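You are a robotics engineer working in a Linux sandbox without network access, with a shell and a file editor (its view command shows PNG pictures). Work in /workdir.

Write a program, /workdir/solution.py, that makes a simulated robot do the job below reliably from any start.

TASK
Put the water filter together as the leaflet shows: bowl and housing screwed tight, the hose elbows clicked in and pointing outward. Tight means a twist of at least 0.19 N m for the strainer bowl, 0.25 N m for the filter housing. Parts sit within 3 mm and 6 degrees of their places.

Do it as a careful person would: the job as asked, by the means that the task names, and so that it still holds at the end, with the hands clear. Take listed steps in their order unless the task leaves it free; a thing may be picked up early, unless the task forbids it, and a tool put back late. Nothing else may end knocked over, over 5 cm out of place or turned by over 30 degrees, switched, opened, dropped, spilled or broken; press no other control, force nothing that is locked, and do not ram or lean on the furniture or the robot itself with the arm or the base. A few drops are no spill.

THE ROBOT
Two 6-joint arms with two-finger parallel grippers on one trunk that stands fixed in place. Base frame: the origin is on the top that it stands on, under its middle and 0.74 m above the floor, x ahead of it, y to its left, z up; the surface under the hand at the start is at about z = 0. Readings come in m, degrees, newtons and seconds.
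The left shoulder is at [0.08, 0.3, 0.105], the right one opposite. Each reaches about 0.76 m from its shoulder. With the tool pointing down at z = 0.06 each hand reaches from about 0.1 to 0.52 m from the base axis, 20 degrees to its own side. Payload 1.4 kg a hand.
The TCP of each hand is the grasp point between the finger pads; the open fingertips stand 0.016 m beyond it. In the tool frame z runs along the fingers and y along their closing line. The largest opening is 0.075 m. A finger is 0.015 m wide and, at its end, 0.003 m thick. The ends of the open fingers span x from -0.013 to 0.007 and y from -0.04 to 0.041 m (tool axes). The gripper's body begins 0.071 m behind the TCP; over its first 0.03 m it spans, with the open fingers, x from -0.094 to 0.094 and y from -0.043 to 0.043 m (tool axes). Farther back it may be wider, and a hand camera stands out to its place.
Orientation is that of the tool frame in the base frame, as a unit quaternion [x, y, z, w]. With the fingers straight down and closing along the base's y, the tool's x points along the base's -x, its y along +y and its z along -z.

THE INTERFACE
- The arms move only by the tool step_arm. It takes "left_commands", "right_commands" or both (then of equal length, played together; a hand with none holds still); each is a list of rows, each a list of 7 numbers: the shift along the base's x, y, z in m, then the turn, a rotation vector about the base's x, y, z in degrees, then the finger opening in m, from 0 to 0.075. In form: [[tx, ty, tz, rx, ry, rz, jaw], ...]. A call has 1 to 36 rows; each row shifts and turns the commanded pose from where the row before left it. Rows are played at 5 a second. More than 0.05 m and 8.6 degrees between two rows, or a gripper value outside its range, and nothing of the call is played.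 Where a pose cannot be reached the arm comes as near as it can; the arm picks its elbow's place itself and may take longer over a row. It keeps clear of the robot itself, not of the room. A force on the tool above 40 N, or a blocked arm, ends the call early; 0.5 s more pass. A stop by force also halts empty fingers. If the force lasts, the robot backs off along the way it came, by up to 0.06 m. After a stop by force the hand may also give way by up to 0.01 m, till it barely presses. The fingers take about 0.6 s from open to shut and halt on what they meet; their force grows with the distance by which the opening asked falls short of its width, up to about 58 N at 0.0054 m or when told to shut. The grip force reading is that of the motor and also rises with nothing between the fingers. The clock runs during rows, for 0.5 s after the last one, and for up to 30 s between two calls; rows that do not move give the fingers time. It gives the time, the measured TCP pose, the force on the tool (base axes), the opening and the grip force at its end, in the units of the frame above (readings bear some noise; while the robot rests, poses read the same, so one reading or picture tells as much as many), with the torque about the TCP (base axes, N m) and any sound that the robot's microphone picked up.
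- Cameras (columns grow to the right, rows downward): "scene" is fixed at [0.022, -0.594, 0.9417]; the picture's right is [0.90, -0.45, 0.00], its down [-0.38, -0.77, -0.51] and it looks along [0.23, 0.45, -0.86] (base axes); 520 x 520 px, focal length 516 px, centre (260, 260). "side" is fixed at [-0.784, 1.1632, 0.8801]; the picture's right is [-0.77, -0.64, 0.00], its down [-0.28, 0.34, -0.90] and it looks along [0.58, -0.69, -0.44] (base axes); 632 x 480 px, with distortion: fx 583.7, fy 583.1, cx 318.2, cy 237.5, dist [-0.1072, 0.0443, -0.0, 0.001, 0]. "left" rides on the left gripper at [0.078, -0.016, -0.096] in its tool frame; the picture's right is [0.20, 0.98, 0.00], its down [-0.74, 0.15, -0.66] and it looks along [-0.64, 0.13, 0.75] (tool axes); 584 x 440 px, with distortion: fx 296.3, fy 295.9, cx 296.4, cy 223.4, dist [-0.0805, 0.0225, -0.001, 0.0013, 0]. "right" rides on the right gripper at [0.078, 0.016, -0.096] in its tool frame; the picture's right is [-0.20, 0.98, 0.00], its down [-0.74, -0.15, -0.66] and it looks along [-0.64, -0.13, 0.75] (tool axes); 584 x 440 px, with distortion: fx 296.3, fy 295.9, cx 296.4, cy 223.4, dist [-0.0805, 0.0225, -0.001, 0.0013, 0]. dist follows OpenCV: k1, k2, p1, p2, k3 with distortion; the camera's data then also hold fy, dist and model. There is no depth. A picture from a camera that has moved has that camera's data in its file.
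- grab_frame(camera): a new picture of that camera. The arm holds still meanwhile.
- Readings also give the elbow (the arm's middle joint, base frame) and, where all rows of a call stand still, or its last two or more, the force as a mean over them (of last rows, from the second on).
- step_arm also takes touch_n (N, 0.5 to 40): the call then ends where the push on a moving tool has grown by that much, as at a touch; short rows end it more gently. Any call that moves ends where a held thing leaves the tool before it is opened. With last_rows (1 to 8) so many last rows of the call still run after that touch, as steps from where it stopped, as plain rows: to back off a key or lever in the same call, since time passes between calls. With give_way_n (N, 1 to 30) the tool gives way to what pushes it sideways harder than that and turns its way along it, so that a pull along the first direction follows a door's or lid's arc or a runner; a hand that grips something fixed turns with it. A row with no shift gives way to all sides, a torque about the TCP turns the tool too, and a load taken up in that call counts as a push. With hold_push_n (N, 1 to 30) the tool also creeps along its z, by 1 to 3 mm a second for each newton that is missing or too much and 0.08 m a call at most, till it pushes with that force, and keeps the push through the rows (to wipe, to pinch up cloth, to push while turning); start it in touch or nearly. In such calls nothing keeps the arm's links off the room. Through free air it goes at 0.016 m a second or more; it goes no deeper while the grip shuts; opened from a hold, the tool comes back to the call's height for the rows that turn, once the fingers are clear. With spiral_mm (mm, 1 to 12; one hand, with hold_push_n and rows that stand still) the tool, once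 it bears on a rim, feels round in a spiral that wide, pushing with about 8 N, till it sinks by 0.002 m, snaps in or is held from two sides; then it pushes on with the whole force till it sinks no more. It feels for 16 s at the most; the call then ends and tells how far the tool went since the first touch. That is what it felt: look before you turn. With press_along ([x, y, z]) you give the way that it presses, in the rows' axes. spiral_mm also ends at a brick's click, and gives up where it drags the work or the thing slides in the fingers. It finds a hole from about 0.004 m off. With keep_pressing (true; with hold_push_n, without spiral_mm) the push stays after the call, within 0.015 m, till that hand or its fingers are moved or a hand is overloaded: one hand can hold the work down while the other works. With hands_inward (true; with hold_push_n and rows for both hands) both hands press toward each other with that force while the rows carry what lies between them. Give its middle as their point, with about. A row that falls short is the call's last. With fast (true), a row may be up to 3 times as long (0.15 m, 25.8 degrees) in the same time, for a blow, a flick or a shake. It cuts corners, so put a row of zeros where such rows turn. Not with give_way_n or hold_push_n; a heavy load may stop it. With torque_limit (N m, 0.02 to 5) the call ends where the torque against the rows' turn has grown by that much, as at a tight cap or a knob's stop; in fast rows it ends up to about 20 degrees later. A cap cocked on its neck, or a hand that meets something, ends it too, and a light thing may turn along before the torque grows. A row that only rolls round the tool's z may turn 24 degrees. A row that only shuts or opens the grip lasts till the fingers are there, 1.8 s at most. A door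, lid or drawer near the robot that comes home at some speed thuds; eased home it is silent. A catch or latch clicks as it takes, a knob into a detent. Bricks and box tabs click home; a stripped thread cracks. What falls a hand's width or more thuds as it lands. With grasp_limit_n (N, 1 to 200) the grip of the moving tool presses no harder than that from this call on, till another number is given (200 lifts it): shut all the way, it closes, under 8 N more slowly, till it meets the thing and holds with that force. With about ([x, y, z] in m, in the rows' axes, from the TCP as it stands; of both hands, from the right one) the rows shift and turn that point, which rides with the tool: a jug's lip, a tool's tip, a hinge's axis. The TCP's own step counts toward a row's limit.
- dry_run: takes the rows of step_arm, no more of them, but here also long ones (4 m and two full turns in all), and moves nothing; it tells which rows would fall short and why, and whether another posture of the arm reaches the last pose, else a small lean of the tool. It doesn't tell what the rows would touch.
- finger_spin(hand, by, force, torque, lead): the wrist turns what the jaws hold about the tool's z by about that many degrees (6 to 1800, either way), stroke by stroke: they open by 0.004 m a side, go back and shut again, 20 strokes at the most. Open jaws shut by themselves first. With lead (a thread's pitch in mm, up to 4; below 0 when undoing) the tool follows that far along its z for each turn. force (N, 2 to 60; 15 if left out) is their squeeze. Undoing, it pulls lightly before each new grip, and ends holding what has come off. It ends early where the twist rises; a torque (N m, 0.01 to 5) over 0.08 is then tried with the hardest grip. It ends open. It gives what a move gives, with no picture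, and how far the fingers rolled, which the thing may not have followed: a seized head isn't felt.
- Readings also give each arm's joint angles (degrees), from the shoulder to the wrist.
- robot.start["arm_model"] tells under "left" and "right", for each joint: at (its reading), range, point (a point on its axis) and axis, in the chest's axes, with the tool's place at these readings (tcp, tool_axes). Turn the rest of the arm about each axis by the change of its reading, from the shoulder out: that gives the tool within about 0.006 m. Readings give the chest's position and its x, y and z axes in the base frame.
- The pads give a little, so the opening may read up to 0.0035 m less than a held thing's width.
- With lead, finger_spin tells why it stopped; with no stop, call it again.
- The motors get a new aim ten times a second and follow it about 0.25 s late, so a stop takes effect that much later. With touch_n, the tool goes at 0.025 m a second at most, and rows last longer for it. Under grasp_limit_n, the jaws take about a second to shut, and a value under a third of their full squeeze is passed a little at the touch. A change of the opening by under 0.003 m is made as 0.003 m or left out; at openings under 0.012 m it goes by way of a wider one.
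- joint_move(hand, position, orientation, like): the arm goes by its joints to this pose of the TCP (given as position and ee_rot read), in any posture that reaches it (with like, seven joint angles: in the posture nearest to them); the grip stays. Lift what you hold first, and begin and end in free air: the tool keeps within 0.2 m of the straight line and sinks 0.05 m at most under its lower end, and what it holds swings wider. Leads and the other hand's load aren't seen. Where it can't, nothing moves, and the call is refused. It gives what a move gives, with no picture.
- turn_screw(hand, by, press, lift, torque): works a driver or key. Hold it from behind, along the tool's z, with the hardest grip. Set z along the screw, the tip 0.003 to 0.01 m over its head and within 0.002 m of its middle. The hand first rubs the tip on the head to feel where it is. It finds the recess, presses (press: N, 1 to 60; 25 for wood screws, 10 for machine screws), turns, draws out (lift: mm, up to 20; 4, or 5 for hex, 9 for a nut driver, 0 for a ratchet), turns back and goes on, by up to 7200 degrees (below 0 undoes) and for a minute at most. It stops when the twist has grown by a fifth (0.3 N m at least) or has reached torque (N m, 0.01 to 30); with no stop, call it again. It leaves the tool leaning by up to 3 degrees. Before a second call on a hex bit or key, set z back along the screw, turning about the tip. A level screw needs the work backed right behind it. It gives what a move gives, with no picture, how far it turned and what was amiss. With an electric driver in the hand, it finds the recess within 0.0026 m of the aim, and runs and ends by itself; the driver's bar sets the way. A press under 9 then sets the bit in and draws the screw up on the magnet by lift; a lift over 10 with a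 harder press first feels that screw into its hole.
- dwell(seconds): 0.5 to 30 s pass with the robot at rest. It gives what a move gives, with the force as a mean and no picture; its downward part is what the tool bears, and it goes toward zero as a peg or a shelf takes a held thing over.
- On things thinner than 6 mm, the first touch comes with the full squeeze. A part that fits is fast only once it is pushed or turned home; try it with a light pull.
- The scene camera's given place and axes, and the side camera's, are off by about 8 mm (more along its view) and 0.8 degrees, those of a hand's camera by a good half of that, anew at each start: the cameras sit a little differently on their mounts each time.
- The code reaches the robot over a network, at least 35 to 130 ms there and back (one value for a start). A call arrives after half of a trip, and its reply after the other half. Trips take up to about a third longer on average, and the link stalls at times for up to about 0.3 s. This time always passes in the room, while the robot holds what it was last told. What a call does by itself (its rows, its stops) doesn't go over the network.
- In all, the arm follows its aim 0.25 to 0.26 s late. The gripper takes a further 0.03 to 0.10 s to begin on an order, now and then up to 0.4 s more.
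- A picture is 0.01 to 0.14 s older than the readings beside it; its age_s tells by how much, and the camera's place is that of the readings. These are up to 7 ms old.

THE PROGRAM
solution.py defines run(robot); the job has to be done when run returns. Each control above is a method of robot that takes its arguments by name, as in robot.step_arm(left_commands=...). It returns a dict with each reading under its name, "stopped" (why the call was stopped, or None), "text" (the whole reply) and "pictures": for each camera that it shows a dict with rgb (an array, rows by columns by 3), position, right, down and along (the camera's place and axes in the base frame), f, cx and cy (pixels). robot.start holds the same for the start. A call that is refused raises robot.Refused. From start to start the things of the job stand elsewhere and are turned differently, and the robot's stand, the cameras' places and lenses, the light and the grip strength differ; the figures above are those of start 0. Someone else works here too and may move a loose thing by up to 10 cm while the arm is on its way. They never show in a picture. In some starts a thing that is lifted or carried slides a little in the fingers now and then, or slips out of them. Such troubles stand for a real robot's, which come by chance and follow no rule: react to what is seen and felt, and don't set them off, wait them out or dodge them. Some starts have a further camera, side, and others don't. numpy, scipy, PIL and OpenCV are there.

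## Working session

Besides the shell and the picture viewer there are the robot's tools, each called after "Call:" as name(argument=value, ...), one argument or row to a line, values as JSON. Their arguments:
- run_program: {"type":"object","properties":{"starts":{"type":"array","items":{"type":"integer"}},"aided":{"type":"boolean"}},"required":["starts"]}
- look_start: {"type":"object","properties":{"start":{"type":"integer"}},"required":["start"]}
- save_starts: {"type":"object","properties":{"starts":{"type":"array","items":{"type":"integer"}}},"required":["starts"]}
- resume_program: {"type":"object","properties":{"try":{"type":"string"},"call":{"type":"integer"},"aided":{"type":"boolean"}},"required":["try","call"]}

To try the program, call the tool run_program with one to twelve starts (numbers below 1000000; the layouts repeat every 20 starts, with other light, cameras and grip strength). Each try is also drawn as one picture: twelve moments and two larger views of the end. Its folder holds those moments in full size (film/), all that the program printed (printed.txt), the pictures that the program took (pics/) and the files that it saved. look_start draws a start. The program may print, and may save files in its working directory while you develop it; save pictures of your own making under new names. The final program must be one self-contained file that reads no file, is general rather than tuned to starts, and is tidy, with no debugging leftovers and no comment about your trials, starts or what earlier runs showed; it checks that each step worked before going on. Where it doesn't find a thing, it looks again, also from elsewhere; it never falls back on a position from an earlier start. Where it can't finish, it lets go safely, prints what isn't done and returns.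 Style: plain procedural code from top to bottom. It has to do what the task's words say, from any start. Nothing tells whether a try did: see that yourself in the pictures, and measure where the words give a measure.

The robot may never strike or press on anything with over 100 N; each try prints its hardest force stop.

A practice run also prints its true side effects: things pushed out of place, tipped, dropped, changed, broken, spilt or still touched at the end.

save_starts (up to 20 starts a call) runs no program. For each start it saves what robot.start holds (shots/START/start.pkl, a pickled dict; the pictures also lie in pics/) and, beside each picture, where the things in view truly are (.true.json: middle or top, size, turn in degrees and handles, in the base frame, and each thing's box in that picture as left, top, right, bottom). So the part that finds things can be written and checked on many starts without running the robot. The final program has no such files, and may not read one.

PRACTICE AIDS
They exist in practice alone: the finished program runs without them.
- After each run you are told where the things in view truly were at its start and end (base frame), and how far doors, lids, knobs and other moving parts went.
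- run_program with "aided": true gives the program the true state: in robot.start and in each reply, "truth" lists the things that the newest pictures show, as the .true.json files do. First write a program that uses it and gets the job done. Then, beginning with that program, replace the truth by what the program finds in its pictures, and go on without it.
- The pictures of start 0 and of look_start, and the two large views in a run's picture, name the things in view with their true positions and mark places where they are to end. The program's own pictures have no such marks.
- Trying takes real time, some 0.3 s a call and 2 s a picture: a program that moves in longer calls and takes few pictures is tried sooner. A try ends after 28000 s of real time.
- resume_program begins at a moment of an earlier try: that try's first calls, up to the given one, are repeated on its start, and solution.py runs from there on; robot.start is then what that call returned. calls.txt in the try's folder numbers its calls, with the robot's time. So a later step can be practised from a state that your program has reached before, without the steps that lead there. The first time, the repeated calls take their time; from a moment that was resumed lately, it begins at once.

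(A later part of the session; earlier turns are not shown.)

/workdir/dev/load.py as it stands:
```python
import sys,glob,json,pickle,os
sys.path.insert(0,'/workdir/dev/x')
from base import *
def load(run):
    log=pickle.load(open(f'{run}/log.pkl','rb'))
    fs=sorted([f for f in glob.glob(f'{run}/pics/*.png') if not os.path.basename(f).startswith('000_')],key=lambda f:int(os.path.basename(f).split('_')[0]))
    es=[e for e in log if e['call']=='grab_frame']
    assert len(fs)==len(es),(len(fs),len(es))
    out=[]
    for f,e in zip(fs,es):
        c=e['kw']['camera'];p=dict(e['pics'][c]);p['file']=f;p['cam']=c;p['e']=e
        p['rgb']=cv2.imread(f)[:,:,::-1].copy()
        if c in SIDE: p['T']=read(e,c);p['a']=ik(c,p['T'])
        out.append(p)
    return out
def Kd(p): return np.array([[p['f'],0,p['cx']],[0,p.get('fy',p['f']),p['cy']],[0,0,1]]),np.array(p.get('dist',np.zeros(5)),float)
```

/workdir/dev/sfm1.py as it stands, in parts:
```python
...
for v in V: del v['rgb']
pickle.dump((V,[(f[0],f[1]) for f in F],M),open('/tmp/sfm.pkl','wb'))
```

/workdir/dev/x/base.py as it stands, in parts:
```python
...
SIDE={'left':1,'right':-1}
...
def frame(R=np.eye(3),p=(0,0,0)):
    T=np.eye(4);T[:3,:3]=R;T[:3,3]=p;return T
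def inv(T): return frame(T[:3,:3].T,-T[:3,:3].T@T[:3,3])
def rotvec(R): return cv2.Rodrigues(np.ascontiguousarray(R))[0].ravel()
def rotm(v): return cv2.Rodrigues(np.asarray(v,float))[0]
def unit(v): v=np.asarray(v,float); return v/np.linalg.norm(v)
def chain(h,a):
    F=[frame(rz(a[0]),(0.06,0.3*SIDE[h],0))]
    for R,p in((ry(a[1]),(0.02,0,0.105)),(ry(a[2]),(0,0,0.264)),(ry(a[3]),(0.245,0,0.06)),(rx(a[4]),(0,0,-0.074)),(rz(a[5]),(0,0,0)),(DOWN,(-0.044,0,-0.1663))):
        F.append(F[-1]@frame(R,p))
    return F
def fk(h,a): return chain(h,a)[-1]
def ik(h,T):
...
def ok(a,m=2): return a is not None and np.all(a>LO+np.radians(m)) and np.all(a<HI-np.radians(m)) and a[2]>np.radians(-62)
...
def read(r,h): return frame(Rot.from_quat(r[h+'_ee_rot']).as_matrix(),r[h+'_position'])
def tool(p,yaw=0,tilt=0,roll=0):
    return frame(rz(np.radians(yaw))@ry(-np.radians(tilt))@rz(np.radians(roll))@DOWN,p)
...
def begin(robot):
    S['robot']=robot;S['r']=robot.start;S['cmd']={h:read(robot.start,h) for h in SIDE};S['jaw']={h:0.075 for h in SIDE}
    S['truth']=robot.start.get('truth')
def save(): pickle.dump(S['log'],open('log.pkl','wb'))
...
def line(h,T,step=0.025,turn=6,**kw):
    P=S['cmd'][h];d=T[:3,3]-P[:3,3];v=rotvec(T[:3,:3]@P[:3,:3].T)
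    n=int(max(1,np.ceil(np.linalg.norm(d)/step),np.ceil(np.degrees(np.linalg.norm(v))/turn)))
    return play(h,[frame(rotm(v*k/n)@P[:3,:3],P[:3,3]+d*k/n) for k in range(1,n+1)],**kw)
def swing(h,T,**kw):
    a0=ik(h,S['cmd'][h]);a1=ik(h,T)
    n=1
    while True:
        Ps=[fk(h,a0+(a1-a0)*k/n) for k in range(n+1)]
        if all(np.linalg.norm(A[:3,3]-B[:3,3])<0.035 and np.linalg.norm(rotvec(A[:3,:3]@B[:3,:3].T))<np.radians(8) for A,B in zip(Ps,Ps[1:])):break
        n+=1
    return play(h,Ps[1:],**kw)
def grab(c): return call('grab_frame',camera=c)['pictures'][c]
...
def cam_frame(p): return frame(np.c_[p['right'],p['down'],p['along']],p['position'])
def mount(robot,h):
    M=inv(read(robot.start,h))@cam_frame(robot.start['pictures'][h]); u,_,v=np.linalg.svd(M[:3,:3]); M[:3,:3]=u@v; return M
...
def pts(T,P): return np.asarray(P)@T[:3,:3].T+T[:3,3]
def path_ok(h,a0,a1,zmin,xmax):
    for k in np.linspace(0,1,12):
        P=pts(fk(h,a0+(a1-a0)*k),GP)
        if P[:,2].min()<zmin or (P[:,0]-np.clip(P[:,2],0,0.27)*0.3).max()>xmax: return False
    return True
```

```bash
cd /workdir/dev; cat > sfm2.py <<'EOF'
from load import *
import scipy.sparse as sp
from scipy.sparse.csgraph import connected_components
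V,F,M=pickle.load(open('/tmp/sfm.pkl','rb'))
off=np.r_[0,np.cumsum([len(f[0]) for f in F])]
img=np.repeat(np.arange(len(V)),np.diff(off));N=np.vstack([f[1] for f in F])
a=np.concatenate([m[:,0]+off[i] for (i,j),m in M.items()]);b=np.concatenate([m[:,1]+off[j] for (i,j),m in M.items()])
n,lab=connected_components(sp.coo_matrix((np.ones(len(a)),(a,b)),shape=(off[-1],)*2),directed=False)
C=[]
for v in V:
    T=cam_frame(v);u,_,w=np.linalg.svd(T[:3,:3]);T[:3,:3]=u@w;C.append(T)
C=np.array(C);C0=C.copy()
order=np.argsort(lab);groups=np.split(order,np.cumsum(np.bincount(lab))[:-1])
ci,pi,ob,X=[],[],[],[]
for g in groups:
    if len(g)<4 or len(set(img[g]))<len(g): continue
    d=np.einsum('nij,nj->ni',C[img[g],:3,:3],np.c_[N[g],np.ones(len(g))]);d/=np.linalg.norm(d,axis=1)[:,None]
    A=np.eye(3)-d[:,:,None]*d[:,None,:]
    if np.linalg.eigvalsh(A.mean(0))[0]<0.004: continue
    x=np.linalg.solve(A.sum(0),np.einsum('nij,nj->i',A,C[img[g],:3,3]))
    e=x-C[img[g],:3,3];e/=np.linalg.norm(e,axis=1)[:,None]
    if (e*d).sum(1).min()<np.cos(0.2): continue
    ci+=list(img[g]);pi+=[len(X)]*len(g);ob+=list(N[g]);X.append(x)
ci,pi,ob,X=map(np.array,(ci,pi,ob,X));print(len(X),len(ci),np.bincount(ci))
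def skew(v):
    S=np.zeros(v.shape[:-1]+(3,3));S[...,0,1]=-v[...,2];S[...,0,2]=v[...,1];S[...,1,0]=v[...,2];S[...,1,2]=-v[...,0];S[...,2,0]=-v[...,1];S[...,2,1]=v[...,0];return S
for it,c in enumerate([20,15,10,8,5,4,3,2,2,1.5,1,1,1,.7,.7,.5,.5,.5,.5,.5,.5,.5,.5,.5]):
    R=C[ci,:3,:3];d=X[pi]-C[ci,:3,3];Y=np.einsum('nji,nj->ni',R,d)
    r=(Y[:,:2]/Y[:,2:]-ob)*296
    P=np.zeros((len(r),2,3));P[:,0,0]=P[:,1,1]=1/Y[:,2];P[:,:,2]=-Y[:,:2]/Y[:,2:]**2;P*=296
    Jx=P@R.transpose(0,2,1);Jc=np.concatenate([-Jx,Jx@skew(d)],2)
    e=np.linalg.norm(r,axis=1);w=1/np.sqrt(1+(e/c)**2)*(Y[:,2]>0.02)/0.4
    Jx*=w[:,None,None];Jc*=w[:,None,None];r=r*w[:,None]
    rows=np.arange(2*len(r)).reshape(-1,2,1)
    A=sp.csr_matrix((Jc.ravel(),((rows+0*Jc.astype(int)).ravel(),(ci[:,None,None]*6+np.arange(6)+0*rows).ravel())),shape=(2*len(r),6*len(V)))
    B=sp.csr_matrix((Jx.ravel(),((rows+0*Jx.astype(int)).ravel(),(pi[:,None,None]*3+np.arange(3)+0*rows).ravel())),shape=(2*len(r),3*len(X)))
    H=np.zeros((len(X),3,3));np.add.at(H,pi,Jx.transpose(0,2,1)@Jx);Hi=sp.block_diag(list(np.linalg.inv(H+np.eye(3)*100))).tocsr()
    W=A.T@B;r=r.ravel()
    pw=np.tile([1/0.01**2]*3+[1/0.08**2]*3,len(V))
    pr=np.concatenate([np.r_[C[i,:3,3]-C0[i,:3,3],rotvec(C[i,:3,:3]@C0[i,:3,:3].T)] for i in range(len(V))])
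    Sx=(A.T@A-W@Hi@W.T).toarray()+np.diag(pw)
    dc=np.linalg.solve(Sx,-(A.T@r-W@Hi@(B.T@r))-pw*pr)
    X+=(-Hi@(B.T@r+W.T@dc)).reshape(-1,3)
    for i,x in enumerate(dc.reshape(-1,6)): C[i,:3,3]+=x[:3];C[i,:3,:3]=rotm(x[3:])@C[i,:3,:3]
    print(it,np.median(e).round(3),(e<1).mean().round(3))
pickle.dump((V,C,C0,X,ci,pi,e),open('/workdir/dev/sfm_out.pkl','wb'))
for i in range(0,len(V),3): print(i,np.degrees(V[i]['a']).round(0),((C[i,:3,3]-C0[i,:3,3])*1000).round(1),np.degrees(rotvec(C[i,:3,:3]@C0[i,:3,:3].T)).round(1),((ci==i)&(e<1)).sum())
EOF
time python3 sfm2.py
```

```text
1429 12701 [ 87 162 124  46 101  94 103  29 122 100  84  36 114  96  90  91 154 107 112 151 133  28 121  70  73  93  59  86 111 112 111  88  42  49 135  56 153 126 138
 156 132 164 138 128  85 134 110 133 201  32 148 143 180  78  53 100  71  36 157 128 145  71 173 164  74 140 117  61 120  90  81  30 114  87  85  58 111  95
  79  88 141 112 133 150 116  24 116  77  75  88  60  90 103 135 113  86  37  33 124  50  99  91 106 123  85 139  97  93  61  95  84  85 170  24 120  97 155
  58  43  72  44  21 113  81 121  53 137  94]
0 9.324 0.011
1 0.984 0.507
2 0.614 0.708
3 0.557 0.734
4 0.54 0.744
5 0.51 0.759
6 0.498 0.766
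7 0.481 0.774
8 0.454 0.784
9 0.446 0.789
10 0.429 0.793
11 0.404 0.796
12 0.397 0.799
13 0.394 0.801
14 0.375 0.8
15 0.368 0.8
16 0.353 0.797
17 0.349 0.794
18 0.344 0.793
19 0.341 0.793
20 0.339 0.793
21 0.338 0.793
22 0.338 0.793
23 0.337 0.793
0 [-16.  -5.  10. -19. -21. -70.] [-4.7  3.8  0.9] [ 2.4 -1.3 -1.7] 69
3 [ -43.    1.    2.  -23.  -10. -114.] [-3.4 -0.9  5.2] [ 1.5 -2.2 -1.3] 35
6 [-45.  19. -17.  -9.  -1. -72.] [ 1.2 -2.9  6.4] [ 1.5 -1.7 -2.6] 80
9 [-37.   9.  -3.  -8.   1.  78.] [-8.7  4.5 -2.2] [ 2.3 -0.3 -3. ] 89
12 [-45. -23.  47. -77. -11.  60.] [-1.7 -4.2 -7.5] [ 2.9 -2.8  2.1] 100
15 [-45.   0.  15. -28.  -6. -38.] [ 0.9 -0.6  4.3] [ 1.8 -2.3 -1.8] 75
18 [-57.  24. -25.  -6.   8. 107.] [-2.2  1.6 -0. ] [ 2.3 -1.3 -2.2] 94
21 [ -61.   -8.   28.  -59.    1. -100.] [-5.2 -1.7 11. ] [ 1.6 -3.5  0.4] 23
24 [-53.  18.  -7. -16.   5. -12.] [ 2.4 -1.9  5.6] [ 1.9 -1.8 -2.7] 57
27 [-25. -17.  28. -33. -22.  32.] [-7.3  2.5 -6.9] [ 2.9 -1.8 -0.9] 71
30 [-46.  22. -13. -18.  -1.  63.] [-2.8  4.2 -2.4] [ 2.4 -1.4 -2.3] 91
33 [ 41.   8.   7. -20.  -3. -88.] [ 7.5  2.3 -5.9] [-1.6  1.2 -0.3] 42
36 [ 38.   1.  15. -36.   7.  15.] [-0.2  5.   3.3] [-1.9  2.7  0.2] 119
39 [ 78.  14.  -5. -15. -31. -55.] [-1.6 -0.7 -4.6] [-1.4  1.2  0.1] 124
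42 [ 52.  24. -14. -28.   4. -12.] [-5.5  6.8 -2.2] [-2.4  2.5  0.2] 113
45 [ 36.  -0.   2. -13.   7. -10.] [4.3 7.6 4.9] [-2.   2.3 -0.2] 99
48 [ 83. -21.  30. -28. -43.  43.] [ 6.3 -4.7 -0.6] [-1.2  1.5  0.5] 170
51 [ 62. -14.  25. -33. -12.  -6.] [-0.1 -0.2  2.6] [-1.8  2.3  0.3] 115
54 [ 67.  -2.  10. -36. -16. 106.] [ 1.1  0.3 -9. ] [-2.   1.8  0.3] 41
57 [ 66.  19. -16. -10. -10.  90.] [-2.5 -2.2 -7.6] [-2.7  1.1 -0.4] 27
60 [ 51. -28.  31. -38.  -5.  22.] [2.2 0.4 3.7] [-1.6  2.8  0.5] 119
63 [ 51.  18. -26.  -9.   4. -45.] [ 0.  10.8 -1.3] [-2.2  2.3  0.1] 126
66 [-40. -17.  32. -43.   3. 107.] [ -4.5  -5.  -11.6] [ 3.  -0.9 -0.7] 93
69 [-62.  -3.  15. -37.   1. -13.] [ 2.3 -4.  -2.2] [ 2.1 -3.4 -0.4] 68
72 [-64.  -6.  22. -40.  19. -39.] [ 0.4 -3.5  3.9] [ 2.8 -2.8 -0.3] 79
75 [-63.  -5.  13. -22.  11. -77.] [ 0.2 -5.5  4.1] [ 1.7 -2.8 -1.6] 44
78 [-37.   6.   9. -15.  -0. 104.] [-10.7  -1.9 -10.8] [ 1.9 -0.2 -2.8] 57
81 [-49.  30. -27. -10.   0.  74.] [-2.9  0.2 -9.2] [ 2.2 -1.1 -2.3] 88
84 [-34. -32.  41. -44. -13. -23.] [-4.6 -1.6 -6. ] [ 3.1 -2.2  0.4] 87
87 [-58.  10. -10. -12.   8. -79.] [ 2.1 -2.3  2.7] [ 1.7 -2.4 -1.7] 57
90 [ -49.   15.  -15.  -14.   -1. -100.] [ 1.1 -0.4  0.7] [ 1.7 -2.3 -1.4] 49
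93 [-71.   3.  11. -44.  24. 113.] [ 4.1 -7.6 -6.3] [ 2.8 -2.3 -0.1] 117
96 [ 32.   8.   9. -30.  13. -91.] [ 7.5  2.1 -1. ] [-2.1  2.1  0. ] 33
99 [ 59.  -6.  22. -42.  -2.  76.] [-1.4 -1.9 -0.3] [-1.9  2.2  0.6] 41
102 [ 76.  17.  -8. -18. -37. -70.] [-3.2 -2.4 -0.6] [-1.4  0.9  0.5] 83
105 [ 53.  12. -17.  -7.   0.  -4.] [0.1 5.5 6.7] [-2.2  1.7  0.1] 114
108 [ 14. -19.  37. -39.  34. -70.] [12.3 -0.   8.1] [-1.4  3.   0.6] 46
111 [ 37.  -8.  21. -39.   6. -21.] [4.8 1.5 8.8] [-1.5  2.2  0.2] 66
114 [ 73.  -0.  17. -30. -22.  23.] [-1.2 -3.   4.3] [-1.8  1.4  0.3] 91
117 [ 75. -30.  49. -51. -27. 104.] [ 3.8 -5.  -0.7] [-1.4  1.9  0.8] 44
120 [  55.   21.  -18.   -7.   -9. -112.] [ 0.2  1.5 -5.3] [-2.3  1.   0.1] 31
123 [  24.  -32.   51.  -66.   26. -105.] [11.5 -1.2  7.6] [-1.1  3.5  1.1] 69
126 [ 57.  10.   1. -28. -10. -17.] [-0.3  1.8  4.1] [-1.8  1.7  0.1] 98
real	0m2.609s
user	0m2.441s
sys	0m0.209s
```

```bash
cd /workdir/dev; cat > kfit.py <<'EOF'
from load import *
from scipy.optimize import least_squares
V,C,C0,X,ci,pi,e=pickle.load(open('sfm_out.pkl','rb'))
cnt=np.array([((ci==i)&(e<1)).sum() for i in range(len(V))])
AX=[2,1,1,1,0,2]
MASS=[0,1.2,0.9,0.45,0.4,0.9]; COM=[(0,0,0),(0,0,.13),(.12,0,.055),(0,0,-.04),(0,0,0),(0,0,-.07)]
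def torque(h,a):
    F=chain(h,a);t=np.zeros(6)
    for j in range(6):
        for k in range(j,6):
            c=F[k][:3,:3]@COM[k]+F[k][:3,3]
            t[j]+=np.cross(c-F[j][:3,3],[0,0,-9.81*MASS[k]])@F[j][:3,AX[j]]
    return t
for i,v in enumerate(V):
    v['tq']=torque(v['cam'],v['a'])
    v['dir']=np.sign(v['a']-V[i-1]['a']) if i%32 else np.zeros(6)
    v['lag']=ik(v['cam'],v['e']['cmd'][v['cam']])-v['a']
    v['M']=inv(v['T'])@C0[i]
print(np.array([v['tq'] for v in V]).mean(0),np.array([v['tq'] for v in V]).std(0))
def twist(x): return frame(rotm(x[3:]),x[:3])
def fit(opts,show=True):
    names={'off':6,'mnt':6,'base':6,'flex':6,'dir':6,'sgn':6,'gain':6}
    use=[(k,names[k]) for k in opts]
    n=sum(x for _,x in use)
    def unpack(x,g):
        o={k:np.zeros(m) for k,m in names.items()};p=7+g*n
        for k,m in use:o[k]=x[p:p+m];p+=m
        return o
    def res(x):
        G=twist(x[:6]);out=[];P=[unpack(x,g) for g in range(4)]
        for i,v in enumerate(V):
            o=P[i//32];h=v['cam']
            a=v['a']+o['off']+o['flex']*v['tq']+o['dir']*v['dir']+o['sgn']*np.sign(v['tq'].round(3))+o['gain']*v['a']
            B=frame(p=(0.06,0.3*SIDE[h],0))
            T=B@twist(o['base'])@inv(B)@fk(h,a)@v['M']@twist(o['mnt'])
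            Tt=C[i].copy();Tt[:3,3]=(Tt[:3,3]-[.3,0,0])*(1+x[6])+[.3,0,0];Tt=G@Tt
            out.append(np.r_[(Tt[:3,3]-T[:3,3])*1000,np.degrees(rotvec(Tt[:3,:3]@T[:3,:3].T))*5]*min(1,cnt[i]/60))
        return np.r_[np.concatenate(out),x*20]
    s=least_squares(res,np.zeros(7+4*n),loss='soft_l1',max_nfev=12)
    r=s.fun[:6*len(V)].reshape(-1,6)/[1,1,1,5,5,5]
    print(opts,'rms',np.sqrt((r**2).mean(0)).round(2),'med',np.median(abs(r),0).round(2),'G',s.x[:7].round(4))
    if show:
        for k,m in use:
            for g in range(4):
                o=unpack(s.x,g)[k]
                print('  ',k,g,(np.r_[o[:3]*1000,np.degrees(o[3:])] if k in('mnt','base') else np.degrees(o)).round(2))
    return r,s.x
if __name__=='__main__':
    fit(['off','mnt'])
    fit(['off','mnt','flex'])
    fit(['off','mnt','flex','dir'])
    fit(['off','mnt','flex','dir','base'],0)
    fit(['off','mnt','flex','dir','sgn'])
EOF
time python3 kfit.py
```

```text
[0.     6.2702 5.8844 0.4804 0.0304 0.    ] [0.     2.0937 0.3402 0.3071 0.1575 0.    ]
['off', 'mnt'] rms [0.6  0.49 0.56 0.1  0.11 0.11] med [0.38 0.31 0.35 0.07 0.07 0.08] G [ 0.0031  0.0203 -0.0081  0.032  -0.0097 -0.0418 -0.0044]
   off 0 [-0.86  0.69  0.11  0.4   3.42 -2.26]
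   off 1 [ 0.21  0.95  0.41 -0.24  0.25 -1.46]
   off 2 [-0.85  0.71  0.08  0.45  3.44 -2.1 ]
   off 3 [ 0.2   0.93  0.44 -0.28  0.29 -1.26]
   mnt 0 [ 3.94  2.31 -0.13 -0.17 -1.1   1.84]
   mnt 1 [ 6.81 -4.21  4.65  0.3  -0.73  1.11]
   mnt 2 [ 2.19 -4.    4.    0.13 -0.95  1.86]
   mnt 3 [ 4.61  0.5   2.12 -0.12 -0.89  0.99]
['off', 'mnt', 'flex'] rms [1.21 1.05 1.09 0.2  0.18 0.25] med [0.7  0.58 0.6  0.12 0.1  0.14] G [-0.0003  0.0131 -0.0101  0.0142 -0.0001 -0.0332 -0.0056]
   off 0 [-0.93 -0.01  0.04 -0.28  2.32 -1.76]
   off 1 [ 0.15  0.64  0.    0.49  0.49 -1.11]
   off 2 [-0.88 -0.    0.04 -0.34  2.31 -1.64]
   off 3 [ 0.19  0.57 -0.    0.43  0.5  -1.02]
   mnt 0 [ 3.51 -0.46  3.06 -0.18 -0.75  1.65]
   mnt 1 [ 6.67 -5.91  6.48  0.21 -0.6   0.89]
   mnt 2 [ 1.49 -6.76  7.16  0.19 -0.53  1.7 ]
   mnt 3 [ 4.15 -1.17  3.78 -0.18 -0.7   0.71]
   flex 0 [ 0.    0.02  0.18 -0.07 -0.02  0.  ]
   flex 1 [ 0.    0.08  0.05  0.46  0.45 -0.  ]
   flex 2 [ 0.    0.03  0.2  -0.09 -0.02  0.  ]
   flex 3 [-0.    0.09  0.06  0.48  0.42  0.  ]
['off', 'mnt', 'flex', 'dir'] rms [1.21 1.   1.07 0.2  0.18 0.23] med [0.74 0.51 0.64 0.14 0.13 0.13] G [-0.0008  0.0132 -0.0099  0.0137  0.0007 -0.0333 -0.0061]
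   off 0 [-0.95 -0.02  0.04 -0.3   2.28 -1.76]
   off 1 [ 0.16  0.65  0.01  0.53  0.5  -1.13]
   off 2 [-0.92 -0.    0.04 -0.37  2.3  -1.64]
   off 3 [ 0.21  0.58  0.01  0.47  0.5  -1.04]
   mnt 0 [ 3.43 -0.2   3.01 -0.22 -0.74  1.66]
   mnt 1 [ 6.73 -5.77  6.34  0.19 -0.59  0.92]
   mnt 2 [ 1.48 -6.36  6.98  0.16 -0.53  1.7 ]
   mnt 3 [ 4.32 -1.06  3.63 -0.19 -0.68  0.75]
   flex 0 [-0.    0.02  0.2  -0.09 -0.05  0.  ]
   flex 1 [ 0.    0.09  0.04  0.44  0.41 -0.  ]
   flex 2 [ 0.    0.02  0.21 -0.12 -0.05 -0.  ]
   flex 3 [-0.    0.1   0.05  0.45  0.38  0.  ]
   dir 0 [-0.1  -0.02 -0.11 -0.05 -0.08  0.  ]
   dir 1 [-0.09 -0.02  0.02 -0.04 -0.11 -0.02]
   dir 2 [-0.1  -0.04 -0.15 -0.07 -0.1  -0.02]
   dir 3 [-0.1  -0.02  0.01 -0.04 -0.1  -0.02]
['off', 'mnt', 'flex', 'dir', 'base'] rms [1.11 0.85 1.56 0.14 0.51 0.28] med [0.71 0.56 0.63 0.08 0.23 0.14] G [-0.0016  0.0097 -0.0045  0.011   0.003  -0.0193 -0.0103]
['off', 'mnt', 'flex', 'dir', 'sgn'] rms [1.17 1.05 1.16 0.17 0.22 0.25] med [0.7  0.62 0.65 0.11 0.15 0.11] G [-0.0014  0.0132 -0.009   0.0119  0.0018 -0.0338 -0.0068]
   off 0 [-0.92 -0.04  0.06 -0.22  2.14 -1.76]
   off 1 [ 0.17  0.55 -0.01  0.46  0.37 -1.16]
   off 2 [-0.9  -0.03  0.05 -0.35  2.16 -1.63]
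   off 3 [ 0.22  0.51 -0.01  0.42  0.3  -1.07]
   mnt 0 [ 3.5   0.45  2.56 -0.2  -0.73  1.67]
   mnt 1 [ 6.89 -5.95  6.22  0.21 -0.62  0.93]
   mnt 2 [ 1.56 -6.3   7.09  0.18 -0.52  1.71]
   mnt 3 [ 4.56 -1.23  3.62 -0.15 -0.69  0.78]
   flex 0 [ 0.    0.02  0.22 -0.13 -0.04 -0.  ]
   flex 1 [-0.    0.06 -0.02  0.43  0.28  0.  ]
   flex 2 [ 0.    0.02  0.21 -0.16 -0.04 -0.  ]
   flex 3 [ 0.    0.06 -0.01  0.46  0.22 -0.  ]
   dir 0 [-0.11 -0.03 -0.12 -0.03 -0.08  0.01]
   dir 1 [-0.08 -0.    0.   -0.05  0.03 -0.04]
   dir 2 [-0.1  -0.04 -0.16 -0.06 -0.11 -0.02]
   dir 3 [-0.09 -0.    0.   -0.04  0.07 -0.03]
   sgn 0 [ 0.   -0.04  0.06 -0.22  0.03  0.  ]
   sgn 1 [-0.    0.55 -0.01  0.46  0.3   0.  ]
   sgn 2 [-0.   -0.03  0.05  0.05  0.05 -0.  ]
   sgn 3 [-0.    0.51 -0.01  0.42  0.39  0.  ]
real	0m43.162s
user	0m47.157s
sys	0m0.092s
```

```bash
cd /workdir/dev; python3 - <<'EOF'
s=open('kfit.py').read()
s=s.replace("    s=least_squares(res,np.zeros(7+4*n),loss='soft_l1',max_nfev=12)\n","""    x=np.zeros(7+4*n)
    for it in range(3):
        f=res(x);J=np.zeros((len(f),len(x)))
        for k in range(7): d=np.zeros(len(x));d[k]=1e-6;J[:,k]=(res(x+d)-f)/1e-6
        for k in range(n):
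            d=np.zeros(len(x));d[7+k::n]=1e-6;c=(res(x+d)-f)/1e-6
            for g in range(4): J[g*192:g*192+192,7+g*n+k]=c[g*192:g*192+192];J[768+7+g*n+k,7+g*n+k]=20
        dx=np.zeros(len(x))
        for _ in range(5):
            w=1/np.sqrt(1+((f+J@dx)/1.5)**2);dx=-np.linalg.lstsq(J*w[:,None],f*w,rcond=None)[0]
        x+=dx
    class s: pass
    s.x=x;s.fun=res(x)
""")
open('kfit.py','w').write(s)
EOF
time python3 kfit.py
```

```text
[0.     6.2702 5.8844 0.4804 0.0304 0.    ] [0.     2.0937 0.3402 0.3071 0.1575 0.    ]
['off', 'mnt'] rms [0.6  0.48 0.56 0.1  0.12 0.11] med [0.37 0.3  0.35 0.07 0.07 0.08] G [ 0.0031  0.0203 -0.0081  0.0321 -0.0094 -0.0418 -0.0044]
   off 0 [-0.86  0.71  0.09  0.44  3.42 -2.28]
   off 1 [ 0.21  0.96  0.4  -0.23  0.26 -1.46]
   off 2 [-0.85  0.72  0.08  0.47  3.44 -2.1 ]
   off 3 [ 0.2   0.93  0.43 -0.27  0.3  -1.26]
   mnt 0 [ 3.88  2.31 -0.14 -0.2  -1.08  1.84]
   mnt 1 [ 6.81 -4.21  4.65  0.3  -0.73  1.12]
   mnt 2 [ 2.16 -4.    3.99  0.13 -0.94  1.86]
   mnt 3 [ 4.63  0.49  2.13 -0.11 -0.89  0.99]
['off', 'mnt', 'flex'] rms [0.56 0.44 0.55 0.08 0.07 0.11] med [0.29 0.31 0.35 0.06 0.04 0.08] G [ 0.0026  0.0212 -0.0076  0.0348 -0.008  -0.0414 -0.0041]
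   off 0 [-0.86  0.46 -0.45  0.74  3.49 -2.24]
   off 1 [ 0.27  0.8  -1.09 -0.16  0.38 -1.5 ]
   off 2 [-0.85  0.45 -0.38  0.77  3.5  -2.16]
   off 3 [ 0.26  0.8  -0.65 -0.24  0.43 -1.32]
   mnt 0 [ 3.97  1.99  0.28 -0.21 -1.11  1.84]
   mnt 1 [ 6.84 -4.52  5.09  0.31 -0.76  1.16]
   mnt 2 [ 2.05 -4.45  4.5   0.12 -0.91  1.79]
   mnt 3 [ 4.6   0.24  2.51 -0.11 -0.9   1.01]
   flex 0 [-0.    0.04  0.05  0.23  1.19  0.  ]
   flex 1 [ 0.    0.02  0.24 -0.04  0.03 -0.  ]
   flex 2 [-0.    0.04  0.04  0.29  1.25  0.  ]
   flex 3 [-0.    0.01  0.17 -0.01 -0.1  -0.  ]
['off', 'mnt', 'flex', 'dir'] rms [0.4  0.37 0.53 0.08 0.07 0.07] med [0.31 0.27 0.32 0.05 0.04 0.05] G [ 0.0022  0.0213 -0.0067  0.0351 -0.0076 -0.0421 -0.0056]
   off 0 [-0.93  0.53 -0.41  0.83  3.49 -2.2 ]
   off 1 [ 0.28  0.77 -0.97 -0.1   0.38 -1.51]
   off 2 [-0.93  0.51 -0.45  0.9   3.51 -2.17]
   off 3 [ 0.27  0.8  -0.54 -0.19  0.42 -1.33]
   mnt 0 [ 3.94  2.48  0.29 -0.22 -1.12  1.85]
   mnt 1 [ 6.88 -4.13  4.88  0.3  -0.78  1.2 ]
   mnt 2 [ 1.94 -4.04  4.54  0.11 -0.88  1.76]
   mnt 3 [ 4.63  0.69  2.18 -0.12 -0.91  1.07]
   flex 0 [-0.    0.04  0.03  0.21  1.27 -0.  ]
   flex 1 [-0.    0.02  0.21 -0.07  0.1  -0.  ]
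   flex 2 [-0.    0.04  0.03  0.22  1.33  0.  ]
   flex 3 [-0.    0.02  0.15 -0.04 -0.04 -0.  ]
   dir 0 [-0.13 -0.    0.   -0.   -0.03  0.01]
   dir 1 [-0.08 -0.04 -0.02 -0.   -0.02 -0.02]
   dir 2 [-0.12 -0.01 -0.02 -0.04 -0.03 -0.01]
   dir 3 [-0.09 -0.04 -0.02 -0.   -0.03 -0.01]
['off', 'mnt', 'flex', 'dir', 'base'] rms [0.35 0.32 0.42 0.05 0.06 0.05] med [0.21 0.18 0.24 0.03 0.04 0.03] G [ 0.0012  0.0155 -0.004   0.0245 -0.0066 -0.028  -0.0068]
['off', 'mnt', 'flex', 'dir', 'sgn'] rms [0.41 0.37 0.53 0.08 0.07 0.07] med [0.32 0.27 0.32 0.05 0.04 0.05] G [ 0.0022  0.0213 -0.0066  0.0351 -0.0075 -0.0421 -0.0055]
   off 0 [-0.93  0.26 -0.22  0.42  3.49 -2.21]
   off 1 [ 0.28  0.39 -0.52 -0.04  0.37 -1.51]
   off 2 [-0.93  0.25 -0.27  0.89  3.51 -2.17]
   off 3 [ 0.27  0.4  -0.29 -0.09  0.42 -1.33]
   mnt 0 [ 3.92  2.48  0.28 -0.23 -1.11  1.84]
   mnt 1 [ 6.89 -4.13  4.86  0.3  -0.78  1.2 ]
   mnt 2 [ 1.93 -4.03  4.53  0.1  -0.89  1.76]
   mnt 3 [ 4.62  0.7   2.16 -0.12 -0.91  1.07]
   flex 0 [-0.    0.04  0.03  0.21  1.18 -0.  ]
   flex 1 [-0.    0.02  0.22 -0.08  0.04 -0.  ]
   flex 2 [-0.    0.04  0.04  0.2   1.21 -0.  ]
   flex 3 [-0.    0.02  0.16 -0.05 -0.1  -0.  ]
   dir 0 [-0.13 -0.    0.   -0.   -0.03  0.01]
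   dir 1 [-0.08 -0.04 -0.02 -0.   -0.02 -0.02]
   dir 2 [-0.12 -0.01 -0.02 -0.04 -0.03 -0.01]
   dir 3 [-0.09 -0.04 -0.02 -0.   -0.03 -0.01]
   sgn 0 [-0.    0.26 -0.22  0.42  0.02  0.  ]
   sgn 1 [ 0.    0.39 -0.52 -0.04  0.02  0.  ]
   sgn 2 [-0.    0.25 -0.27  0.04  0.02  0.  ]
   sgn 3 [ 0.    0.4  -0.29 -0.09  0.02 -0.  ]
real	0m6.294s
user	0m8.079s
sys	0m0.114s
```

```bash
cd /workdir/dev; cat > ground.py <<'EOF'
from kfit import *
r,x=fit(['off','mnt','flex','dir','base'],0)
G=twist(x[:6]);s=1+x[6]
X2=pts(G,(X-[.3,0,0])*s+[.3,0,0])
C2=C.copy();C2[:,:3,3]=(C2[:,:3,3]-[.3,0,0])*s+[.3,0,0];C2=G@C2
good=np.bincount(pi,e<0.7,len(X))>=4
m=good&(abs(X2[:,2])<0.02)&(abs(X2[:,1])<0.6)&(X2[:,0]<0.7)
P=X2[m];best=0
rng=np.random.default_rng(0)
for _ in range(3000):
    q=P[rng.choice(len(P),3,replace=False)];c=np.linalg.lstsq(np.c_[q[:,:2],np.ones(3)],q[:,2],rcond=None)[0]
    k=abs(np.c_[P[:,:2],np.ones(len(P))]@c-P[:,2])<0.0012
    if k.sum()>best:best=k.sum();kk=k
c=np.linalg.lstsq(np.c_[P[kk,:2],np.ones(best)],P[kk,2],rcond=None)[0];print(len(P),best,c,P[kk].std(0))
n=unit([-c[0],-c[1],1]);H=frame(rotm(np.cross(n,[0,0,1])))@frame(p=(0,0,-c[2]))
C2=H@C2;X2=pts(H,X2)
print(np.histogram(X2[good&(abs(X2[:,0]-.31)<.06)&(abs(X2[:,1])<.17),2],bins=np.arange(-0.005,0.07,0.002)))
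pickle.dump((V,C2,X2),open('sfm_g.pkl','wb'))
import kfit; kfit.C=C2
n=30
for g in range(4): print(g,'base',x[7+g*n+24:7+g*n+27].round(4),np.degrees(x[7+g*n+27:7+g*n+30]).round(2),'off',np.degrees(x[7+g*n:7+g*n+6]).round(2))
print(H)
def project(p,Cm,P):
    K,D=Kd(p);Y=pts(inv(Cm),P.reshape(-1,3));z=np.maximum(Y[:,2],1e-3);x=Y[:,0]/z;y=Y[:,1]/z;r2=np.minimum(x*x+y*y,3)
    k=1+D[0]*r2+D[1]*r2*r2
    return np.c_[K[0,0]*(x*k+2*D[2]*x*y+D[3]*(r2+2*x*x))+K[0,2],K[1,1]*(y*k+D[2]*(r2+2*y*y)+2*D[3]*x*y)+K[1,2]]
out=[]
for z in (0.012,0.042):
    yy,xx=np.meshgrid(np.arange(0.22,-0.18,-0.00025),np.arange(0.39,0.23,-0.00025));P=np.stack([xx,yy,xx*0+z],-1)
    st=[]
    for v,Cm in list(zip(V,C2))[:64]:
        uv=project(v,Cm,P).reshape(xx.shape+(2,)).astype(np.float32);im=cv2.imread(v['file'])
        w=cv2.remap(im,uv[...,0],uv[...,1],cv2.INTER_LINEAR).astype(np.float16);w[(uv[...,1]>200)|(w.sum(-1)==0)]=np.nan;st.append(w)
    st=np.array(st);out.append(np.nan_to_num(np.nanmean(st,0,dtype=np.float32)).astype(np.uint8))
cv2.imwrite('/tmp/a.png',np.vstack(out))
EOF
time python3 ground.py 2>&1 | grep -v Warn
```

```text
[0.     6.2702 5.8844 0.4804 0.0304 0.    ] [0.     2.0937 0.3402 0.3071 0.1575 0.    ]
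['off', 'mnt', 'flex', 'dir', 'base'] rms [0.35 0.32 0.42 0.05 0.06 0.05] med [0.21 0.18 0.24 0.03 0.04 0.03] G [ 0.0012  0.0155 -0.004   0.0245 -0.0066 -0.028  -0.0068]
236 45 [0.0088 0.0361 0.0132] [0.1187 0.16   0.0061]
(array([ 3,  2,  5,  1,  3,  1,  0,  0,  0,  0,  3,  5, 13,  4,  1,  3,  2, 26,  9,  1,  1,  0,  0,  1,  6,  1,  1,  1,  1,  0,  0,  0,  0,  0,  0,  0,  0]), array([-0.005, -0.003, -0.001,  0.001,  0.003,  0.005,  0.007,  0.009,  0.011,  0.013,  0.015,  0.017,  0.019,  0.021,  0.023,  0.025,  0.027,  0.029,  0.031,
        0.033,  0.035,  0.037,  0.039,  0.041,  0.043,  0.045,  0.047,  0.049,  0.051,  0.053,  0.055,  0.057,  0.059,  0.061,  0.063,  0.065,  0.067,  0.069]))
0 base [-0.0068 -0.0055 -0.0006] [-0.36  0.58 -0.02] off [-0.02 -0.   -0.21  0.69  3.67 -2.34]
1 base [ 0.0061 -0.0021  0.0028] [-0.27 -0.37  0.53] off [ 0.53  0.67  0.1   0.28  0.46 -1.5 ]
2 base [-0.0066 -0.0054 -0.0006] [-0.3   0.61 -0.02] off [-0.02 -0.12  0.07  0.7   3.67 -2.2 ]
3 base [ 0.006  -0.002   0.0024] [-0.2  -0.42  0.52] off [ 0.52  0.78  0.28  0.29  0.5  -1.36]
[[ 1.     -0.0002  0.0088 -0.0001]
 [-0.0002  0.9993  0.0361 -0.0005]
 [-0.0088 -0.0361  0.9993 -0.0132]
 [ 0.      0.      0.      1.    ]]
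real	0m17.765s
user	0m27.148s
sys	0m2.797s
```

View /tmp/a.png

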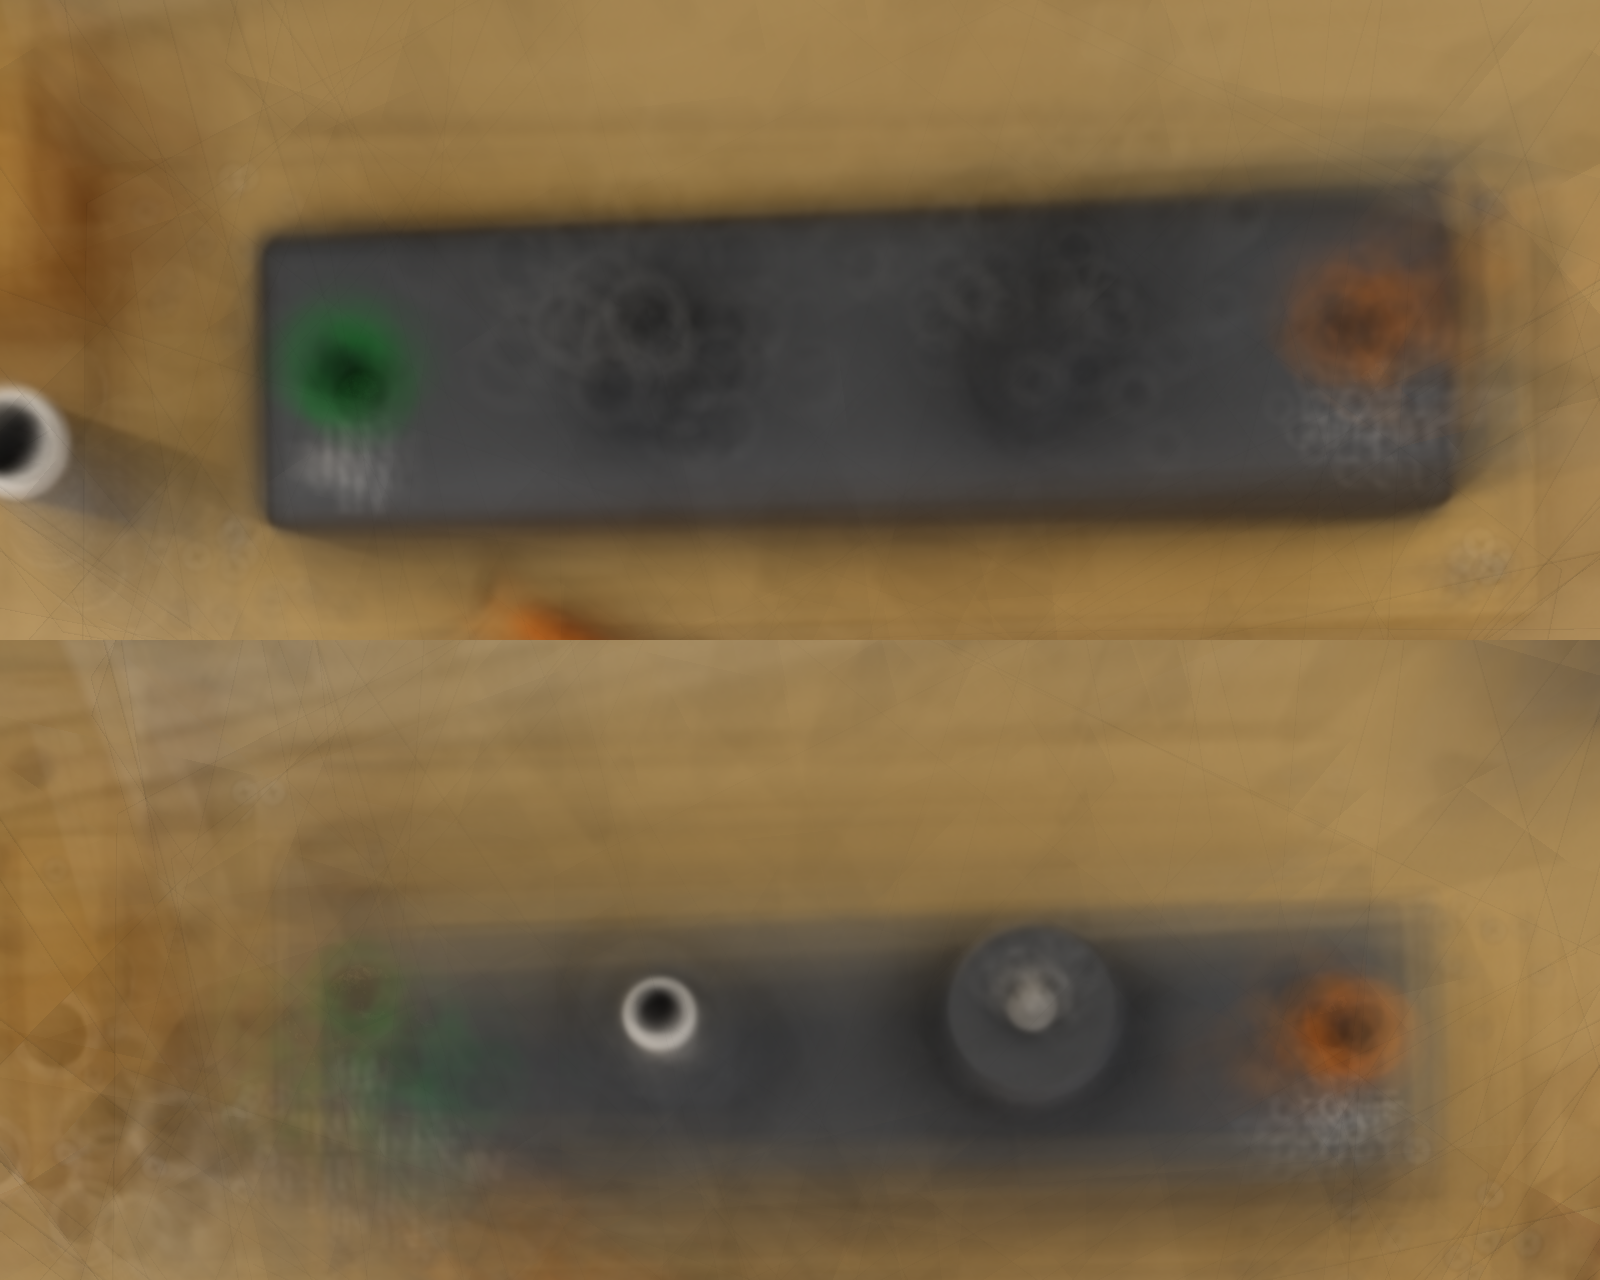

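```bash
cd /workdir; cat > dev/x/e3.py <<'EOF'
def run(robot):
    begin(robot)
    rng=np.random.default_rng(2)
    park={h:fk(h,np.radians([25*SIDE[h],0,0,-15,0,0])) for h in SIDE}
    for h in SIDE: swing(h,park[h])
    for h in SIDE:
        for j in (0.075,0.05,0.025,0.0):
            line(h,S['cmd'][h],jaw=j,still=5); grab(h)
        line(h,S['cmd'][h],jaw=0.075,still=5)
    tg={'left':[[0.287,0.211,0.02],[0.162,0.207,0.024],[0.26,0.431,0.008],[0.219,0.08,0.014],[0.375,0.29,0.02]],'right':[[0.271,-0.29,0.02],[0.287,-0.459,0.04],[0.502,-0.279,0.029]]}
    for h in SIDE:
        M=mount(robot,h)
        for tgt in tg[h]:
          n=0;tries=0
          while n<6 and tries<20000:
            tries+=1
            T=tool([0,0,0],rng.uniform(-120,120),rng.uniform(-10,55),rng.uniform(-150,150))
            C=T@M
            d=C[:3,:3]@unit([rng.uniform(-.2,.2),rng.uniform(-0.45,-0.25),1])
            if d[2]>-0.45: continue
            T[:3,3]=tgt-d*rng.uniform(0.11,0.17)-C[:3,3]
            a=ik(h,T)
            if not ok(a,4): continue
            zmin=0.062 if h=='left' else 0.09
            a0=ik(h,S['cmd'][h])
            if not path_ok(h,a0,a,zmin,0.46 if h=='left' else 0.6) or a[0]*SIDE[h]<-1.3 or (h=='right' and a[0]>0.3): continue
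            swing(h,T,still=3); grab(h); n+=1
        if h=='left':
          for k in range(4):
            swing(h,tool([0.33,0.12-0.03*k,0.14],-30,15,[-60,-20,20,60][k]),still=3);grab(h)
        else:
          swing(h,fk(h,np.radians([-30*SIDE[h],5,0,-25,0,0])))
          for k in range(4):
            swing(h,tool([0.33,-0.1+0.03*k,0.14],30,15,[-60,-20,20,60][k]),still=3);grab(h)
        swing(h,fk(h,np.radians([-30*SIDE[h],5,0,-25,0,0])))
        swing(h,park[h])
    # the right hand as the left camera sees it
    swing('left',tool([0.33,0.14,0.21],-55,45,0),still=3)
    for roll in (-100,-50,0,50,100):
        swing('right',tool([0.33,-0.06,0.15],40,5,roll),still=3);grab('left')
    save()
EOF
cat dev/x/base.py dev/x/e3.py > solution.py
```

```text
(no output)
```

Call:
run_program(
  starts=[0],
  aided=true,
)

```text
start 0: the program ran to its end; ended at 164 s after 112 calls; force stops 0; side effects: none; picture: runs/006_start0/film.png
truly, at the start (base frame, m): gauze strainer middle [0.287, 0.211, 0.02], turned -105.0 degrees; seal ring middle [0.271, -0.29, 0.02], turned 65.0 degrees; filter cartridge middle [0.287, -0.459, 0.04], turned 159.0 degrees; strainer bowl middle [0.162, 0.207, 0.024], turned 65.0 degrees; filter housing middle [0.502, -0.279, 0.029], turned -43.0 degrees; hose elbow middle [0.26, 0.431, 0.008], turned 85.0 degrees; hose elbow middle [0.219, 0.08, 0.014], turned 53.0 degrees; elbow block middle [0.375, 0.29, 0.013], turned -90.0 degrees; seal rest middle [0.271, -0.29, 0.009], turned -115.0 degrees; filter leaflet middle [0.591, 0.039, 0.133], turned -82.0 degrees
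truly, at the end (base frame, m): gauze strainer middle [0.287, 0.211, 0.02], turned -105.0 degrees; seal ring middle [0.271, -0.29, 0.02], turned 65.0 degrees; filter cartridge middle [0.287, -0.459, 0.04], turned 159.0 degrees; strainer bowl middle [0.162, 0.207, 0.024], turned 65.0 degrees; filter housing middle [0.502, -0.279, 0.029], turned -43.0 degrees; hose elbow middle [0.26, 0.431, 0.008], turned 85.0 degrees; hose elbow middle [0.219, 0.08, 0.014], turned 53.0 degrees; elbow block middle [0.375, 0.29, 0.013], turned -90.0 degrees; seal rest middle [0.271, -0.29, 0.009], turned -115.0 degrees; filter leaflet middle [0.591, 0.039, 0.133], turned -82.0 degrees
STOP None ["row 13 (row 13: the arm would meet the robot's body; short by 0.001 m and 8.0 degrees)"]
STOP None ["row 1 (row 1: the arm would meet the robot's body; short by 0.009 m and 7.0 degrees)"]
```

```bash
cd /workdir; cat > dev/crop.py <<'EOF'
from load import *
def project(p,Cm,P):
    K,D=Kd(p);Y=pts(inv(Cm),np.reshape(P,(-1,3)));z=np.maximum(Y[:,2],1e-3);x=Y[:,0]/z;y=Y[:,1]/z;r2=np.minimum(x*x+y*y,3)
    k=1+D[0]*r2+D[1]*r2*r2
    return np.c_[K[0,0]*(x*k+2*D[2]*x*y+D[3]*(r2+2*x*x))+K[0,2],K[1,1]*(y*k+D[2]*(r2+2*y*y)+2*D[3]*x*y)+K[1,2]]
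if __name__=='__main__':
    V=load('/workdir/runs/006_start0');print(len(V),[v['cam'][0] for v in V])
    tg=[[0.287,0.211,0.02],[0.162,0.207,0.024],[0.26,0.431,0.008],[0.219,0.08,0.014],[0.375,0.29,0.02],[0.271,-0.29,0.02],[0.287,-0.459,0.04],[0.502,-0.279,0.029]]
    rows=[]
    for t in tg:
        c=[]
        for v in V[8:]:
            uv=project(v,cam_frame(v),t)[0];d=np.linalg.norm(t-v['position'])
            if 200<uv[0]<400 and 50<uv[1]<190 and d<0.18: c.append(cv2.resize(cv2.getRectSubPix(v['rgb'],(220,220),(uv[0],uv[1]))[::-1,::-1],(330,330),interpolation=cv2.INTER_CUBIC))
        print(len(c));c=(c+[np.zeros((330,330,3),np.uint8)]*6)[:6];rows.append(np.hstack(c))
    cv2.imwrite('/tmp/a.png',np.vstack(rows[:4])[...,::-1]);cv2.imwrite('/tmp/b.png',np.vstack(rows[4:])[...,::-1])
EOF
cd dev; python3 crop.py
```

```text
51 ['l', 'l', 'l', 'l', 'r', 'r', 'r', 'r', 'l', 'l', 'l', 'l', 'l', 'l', 'l', 'l', 'l', 'l', 'l', 'l', 'l', 'l', 'l', 'l', 'l', 'l', 'l', 'l', 'l', 'l', 'l', 'l', 'l', 'l', 'l', 'l', 'r', 'r', 'r', 'r', 'r', 'r', 'r', 'r', 'r', 'r', 'l', 'l', 'l', 'l', 'l']
6
4
0
6
6
0
6
0
```

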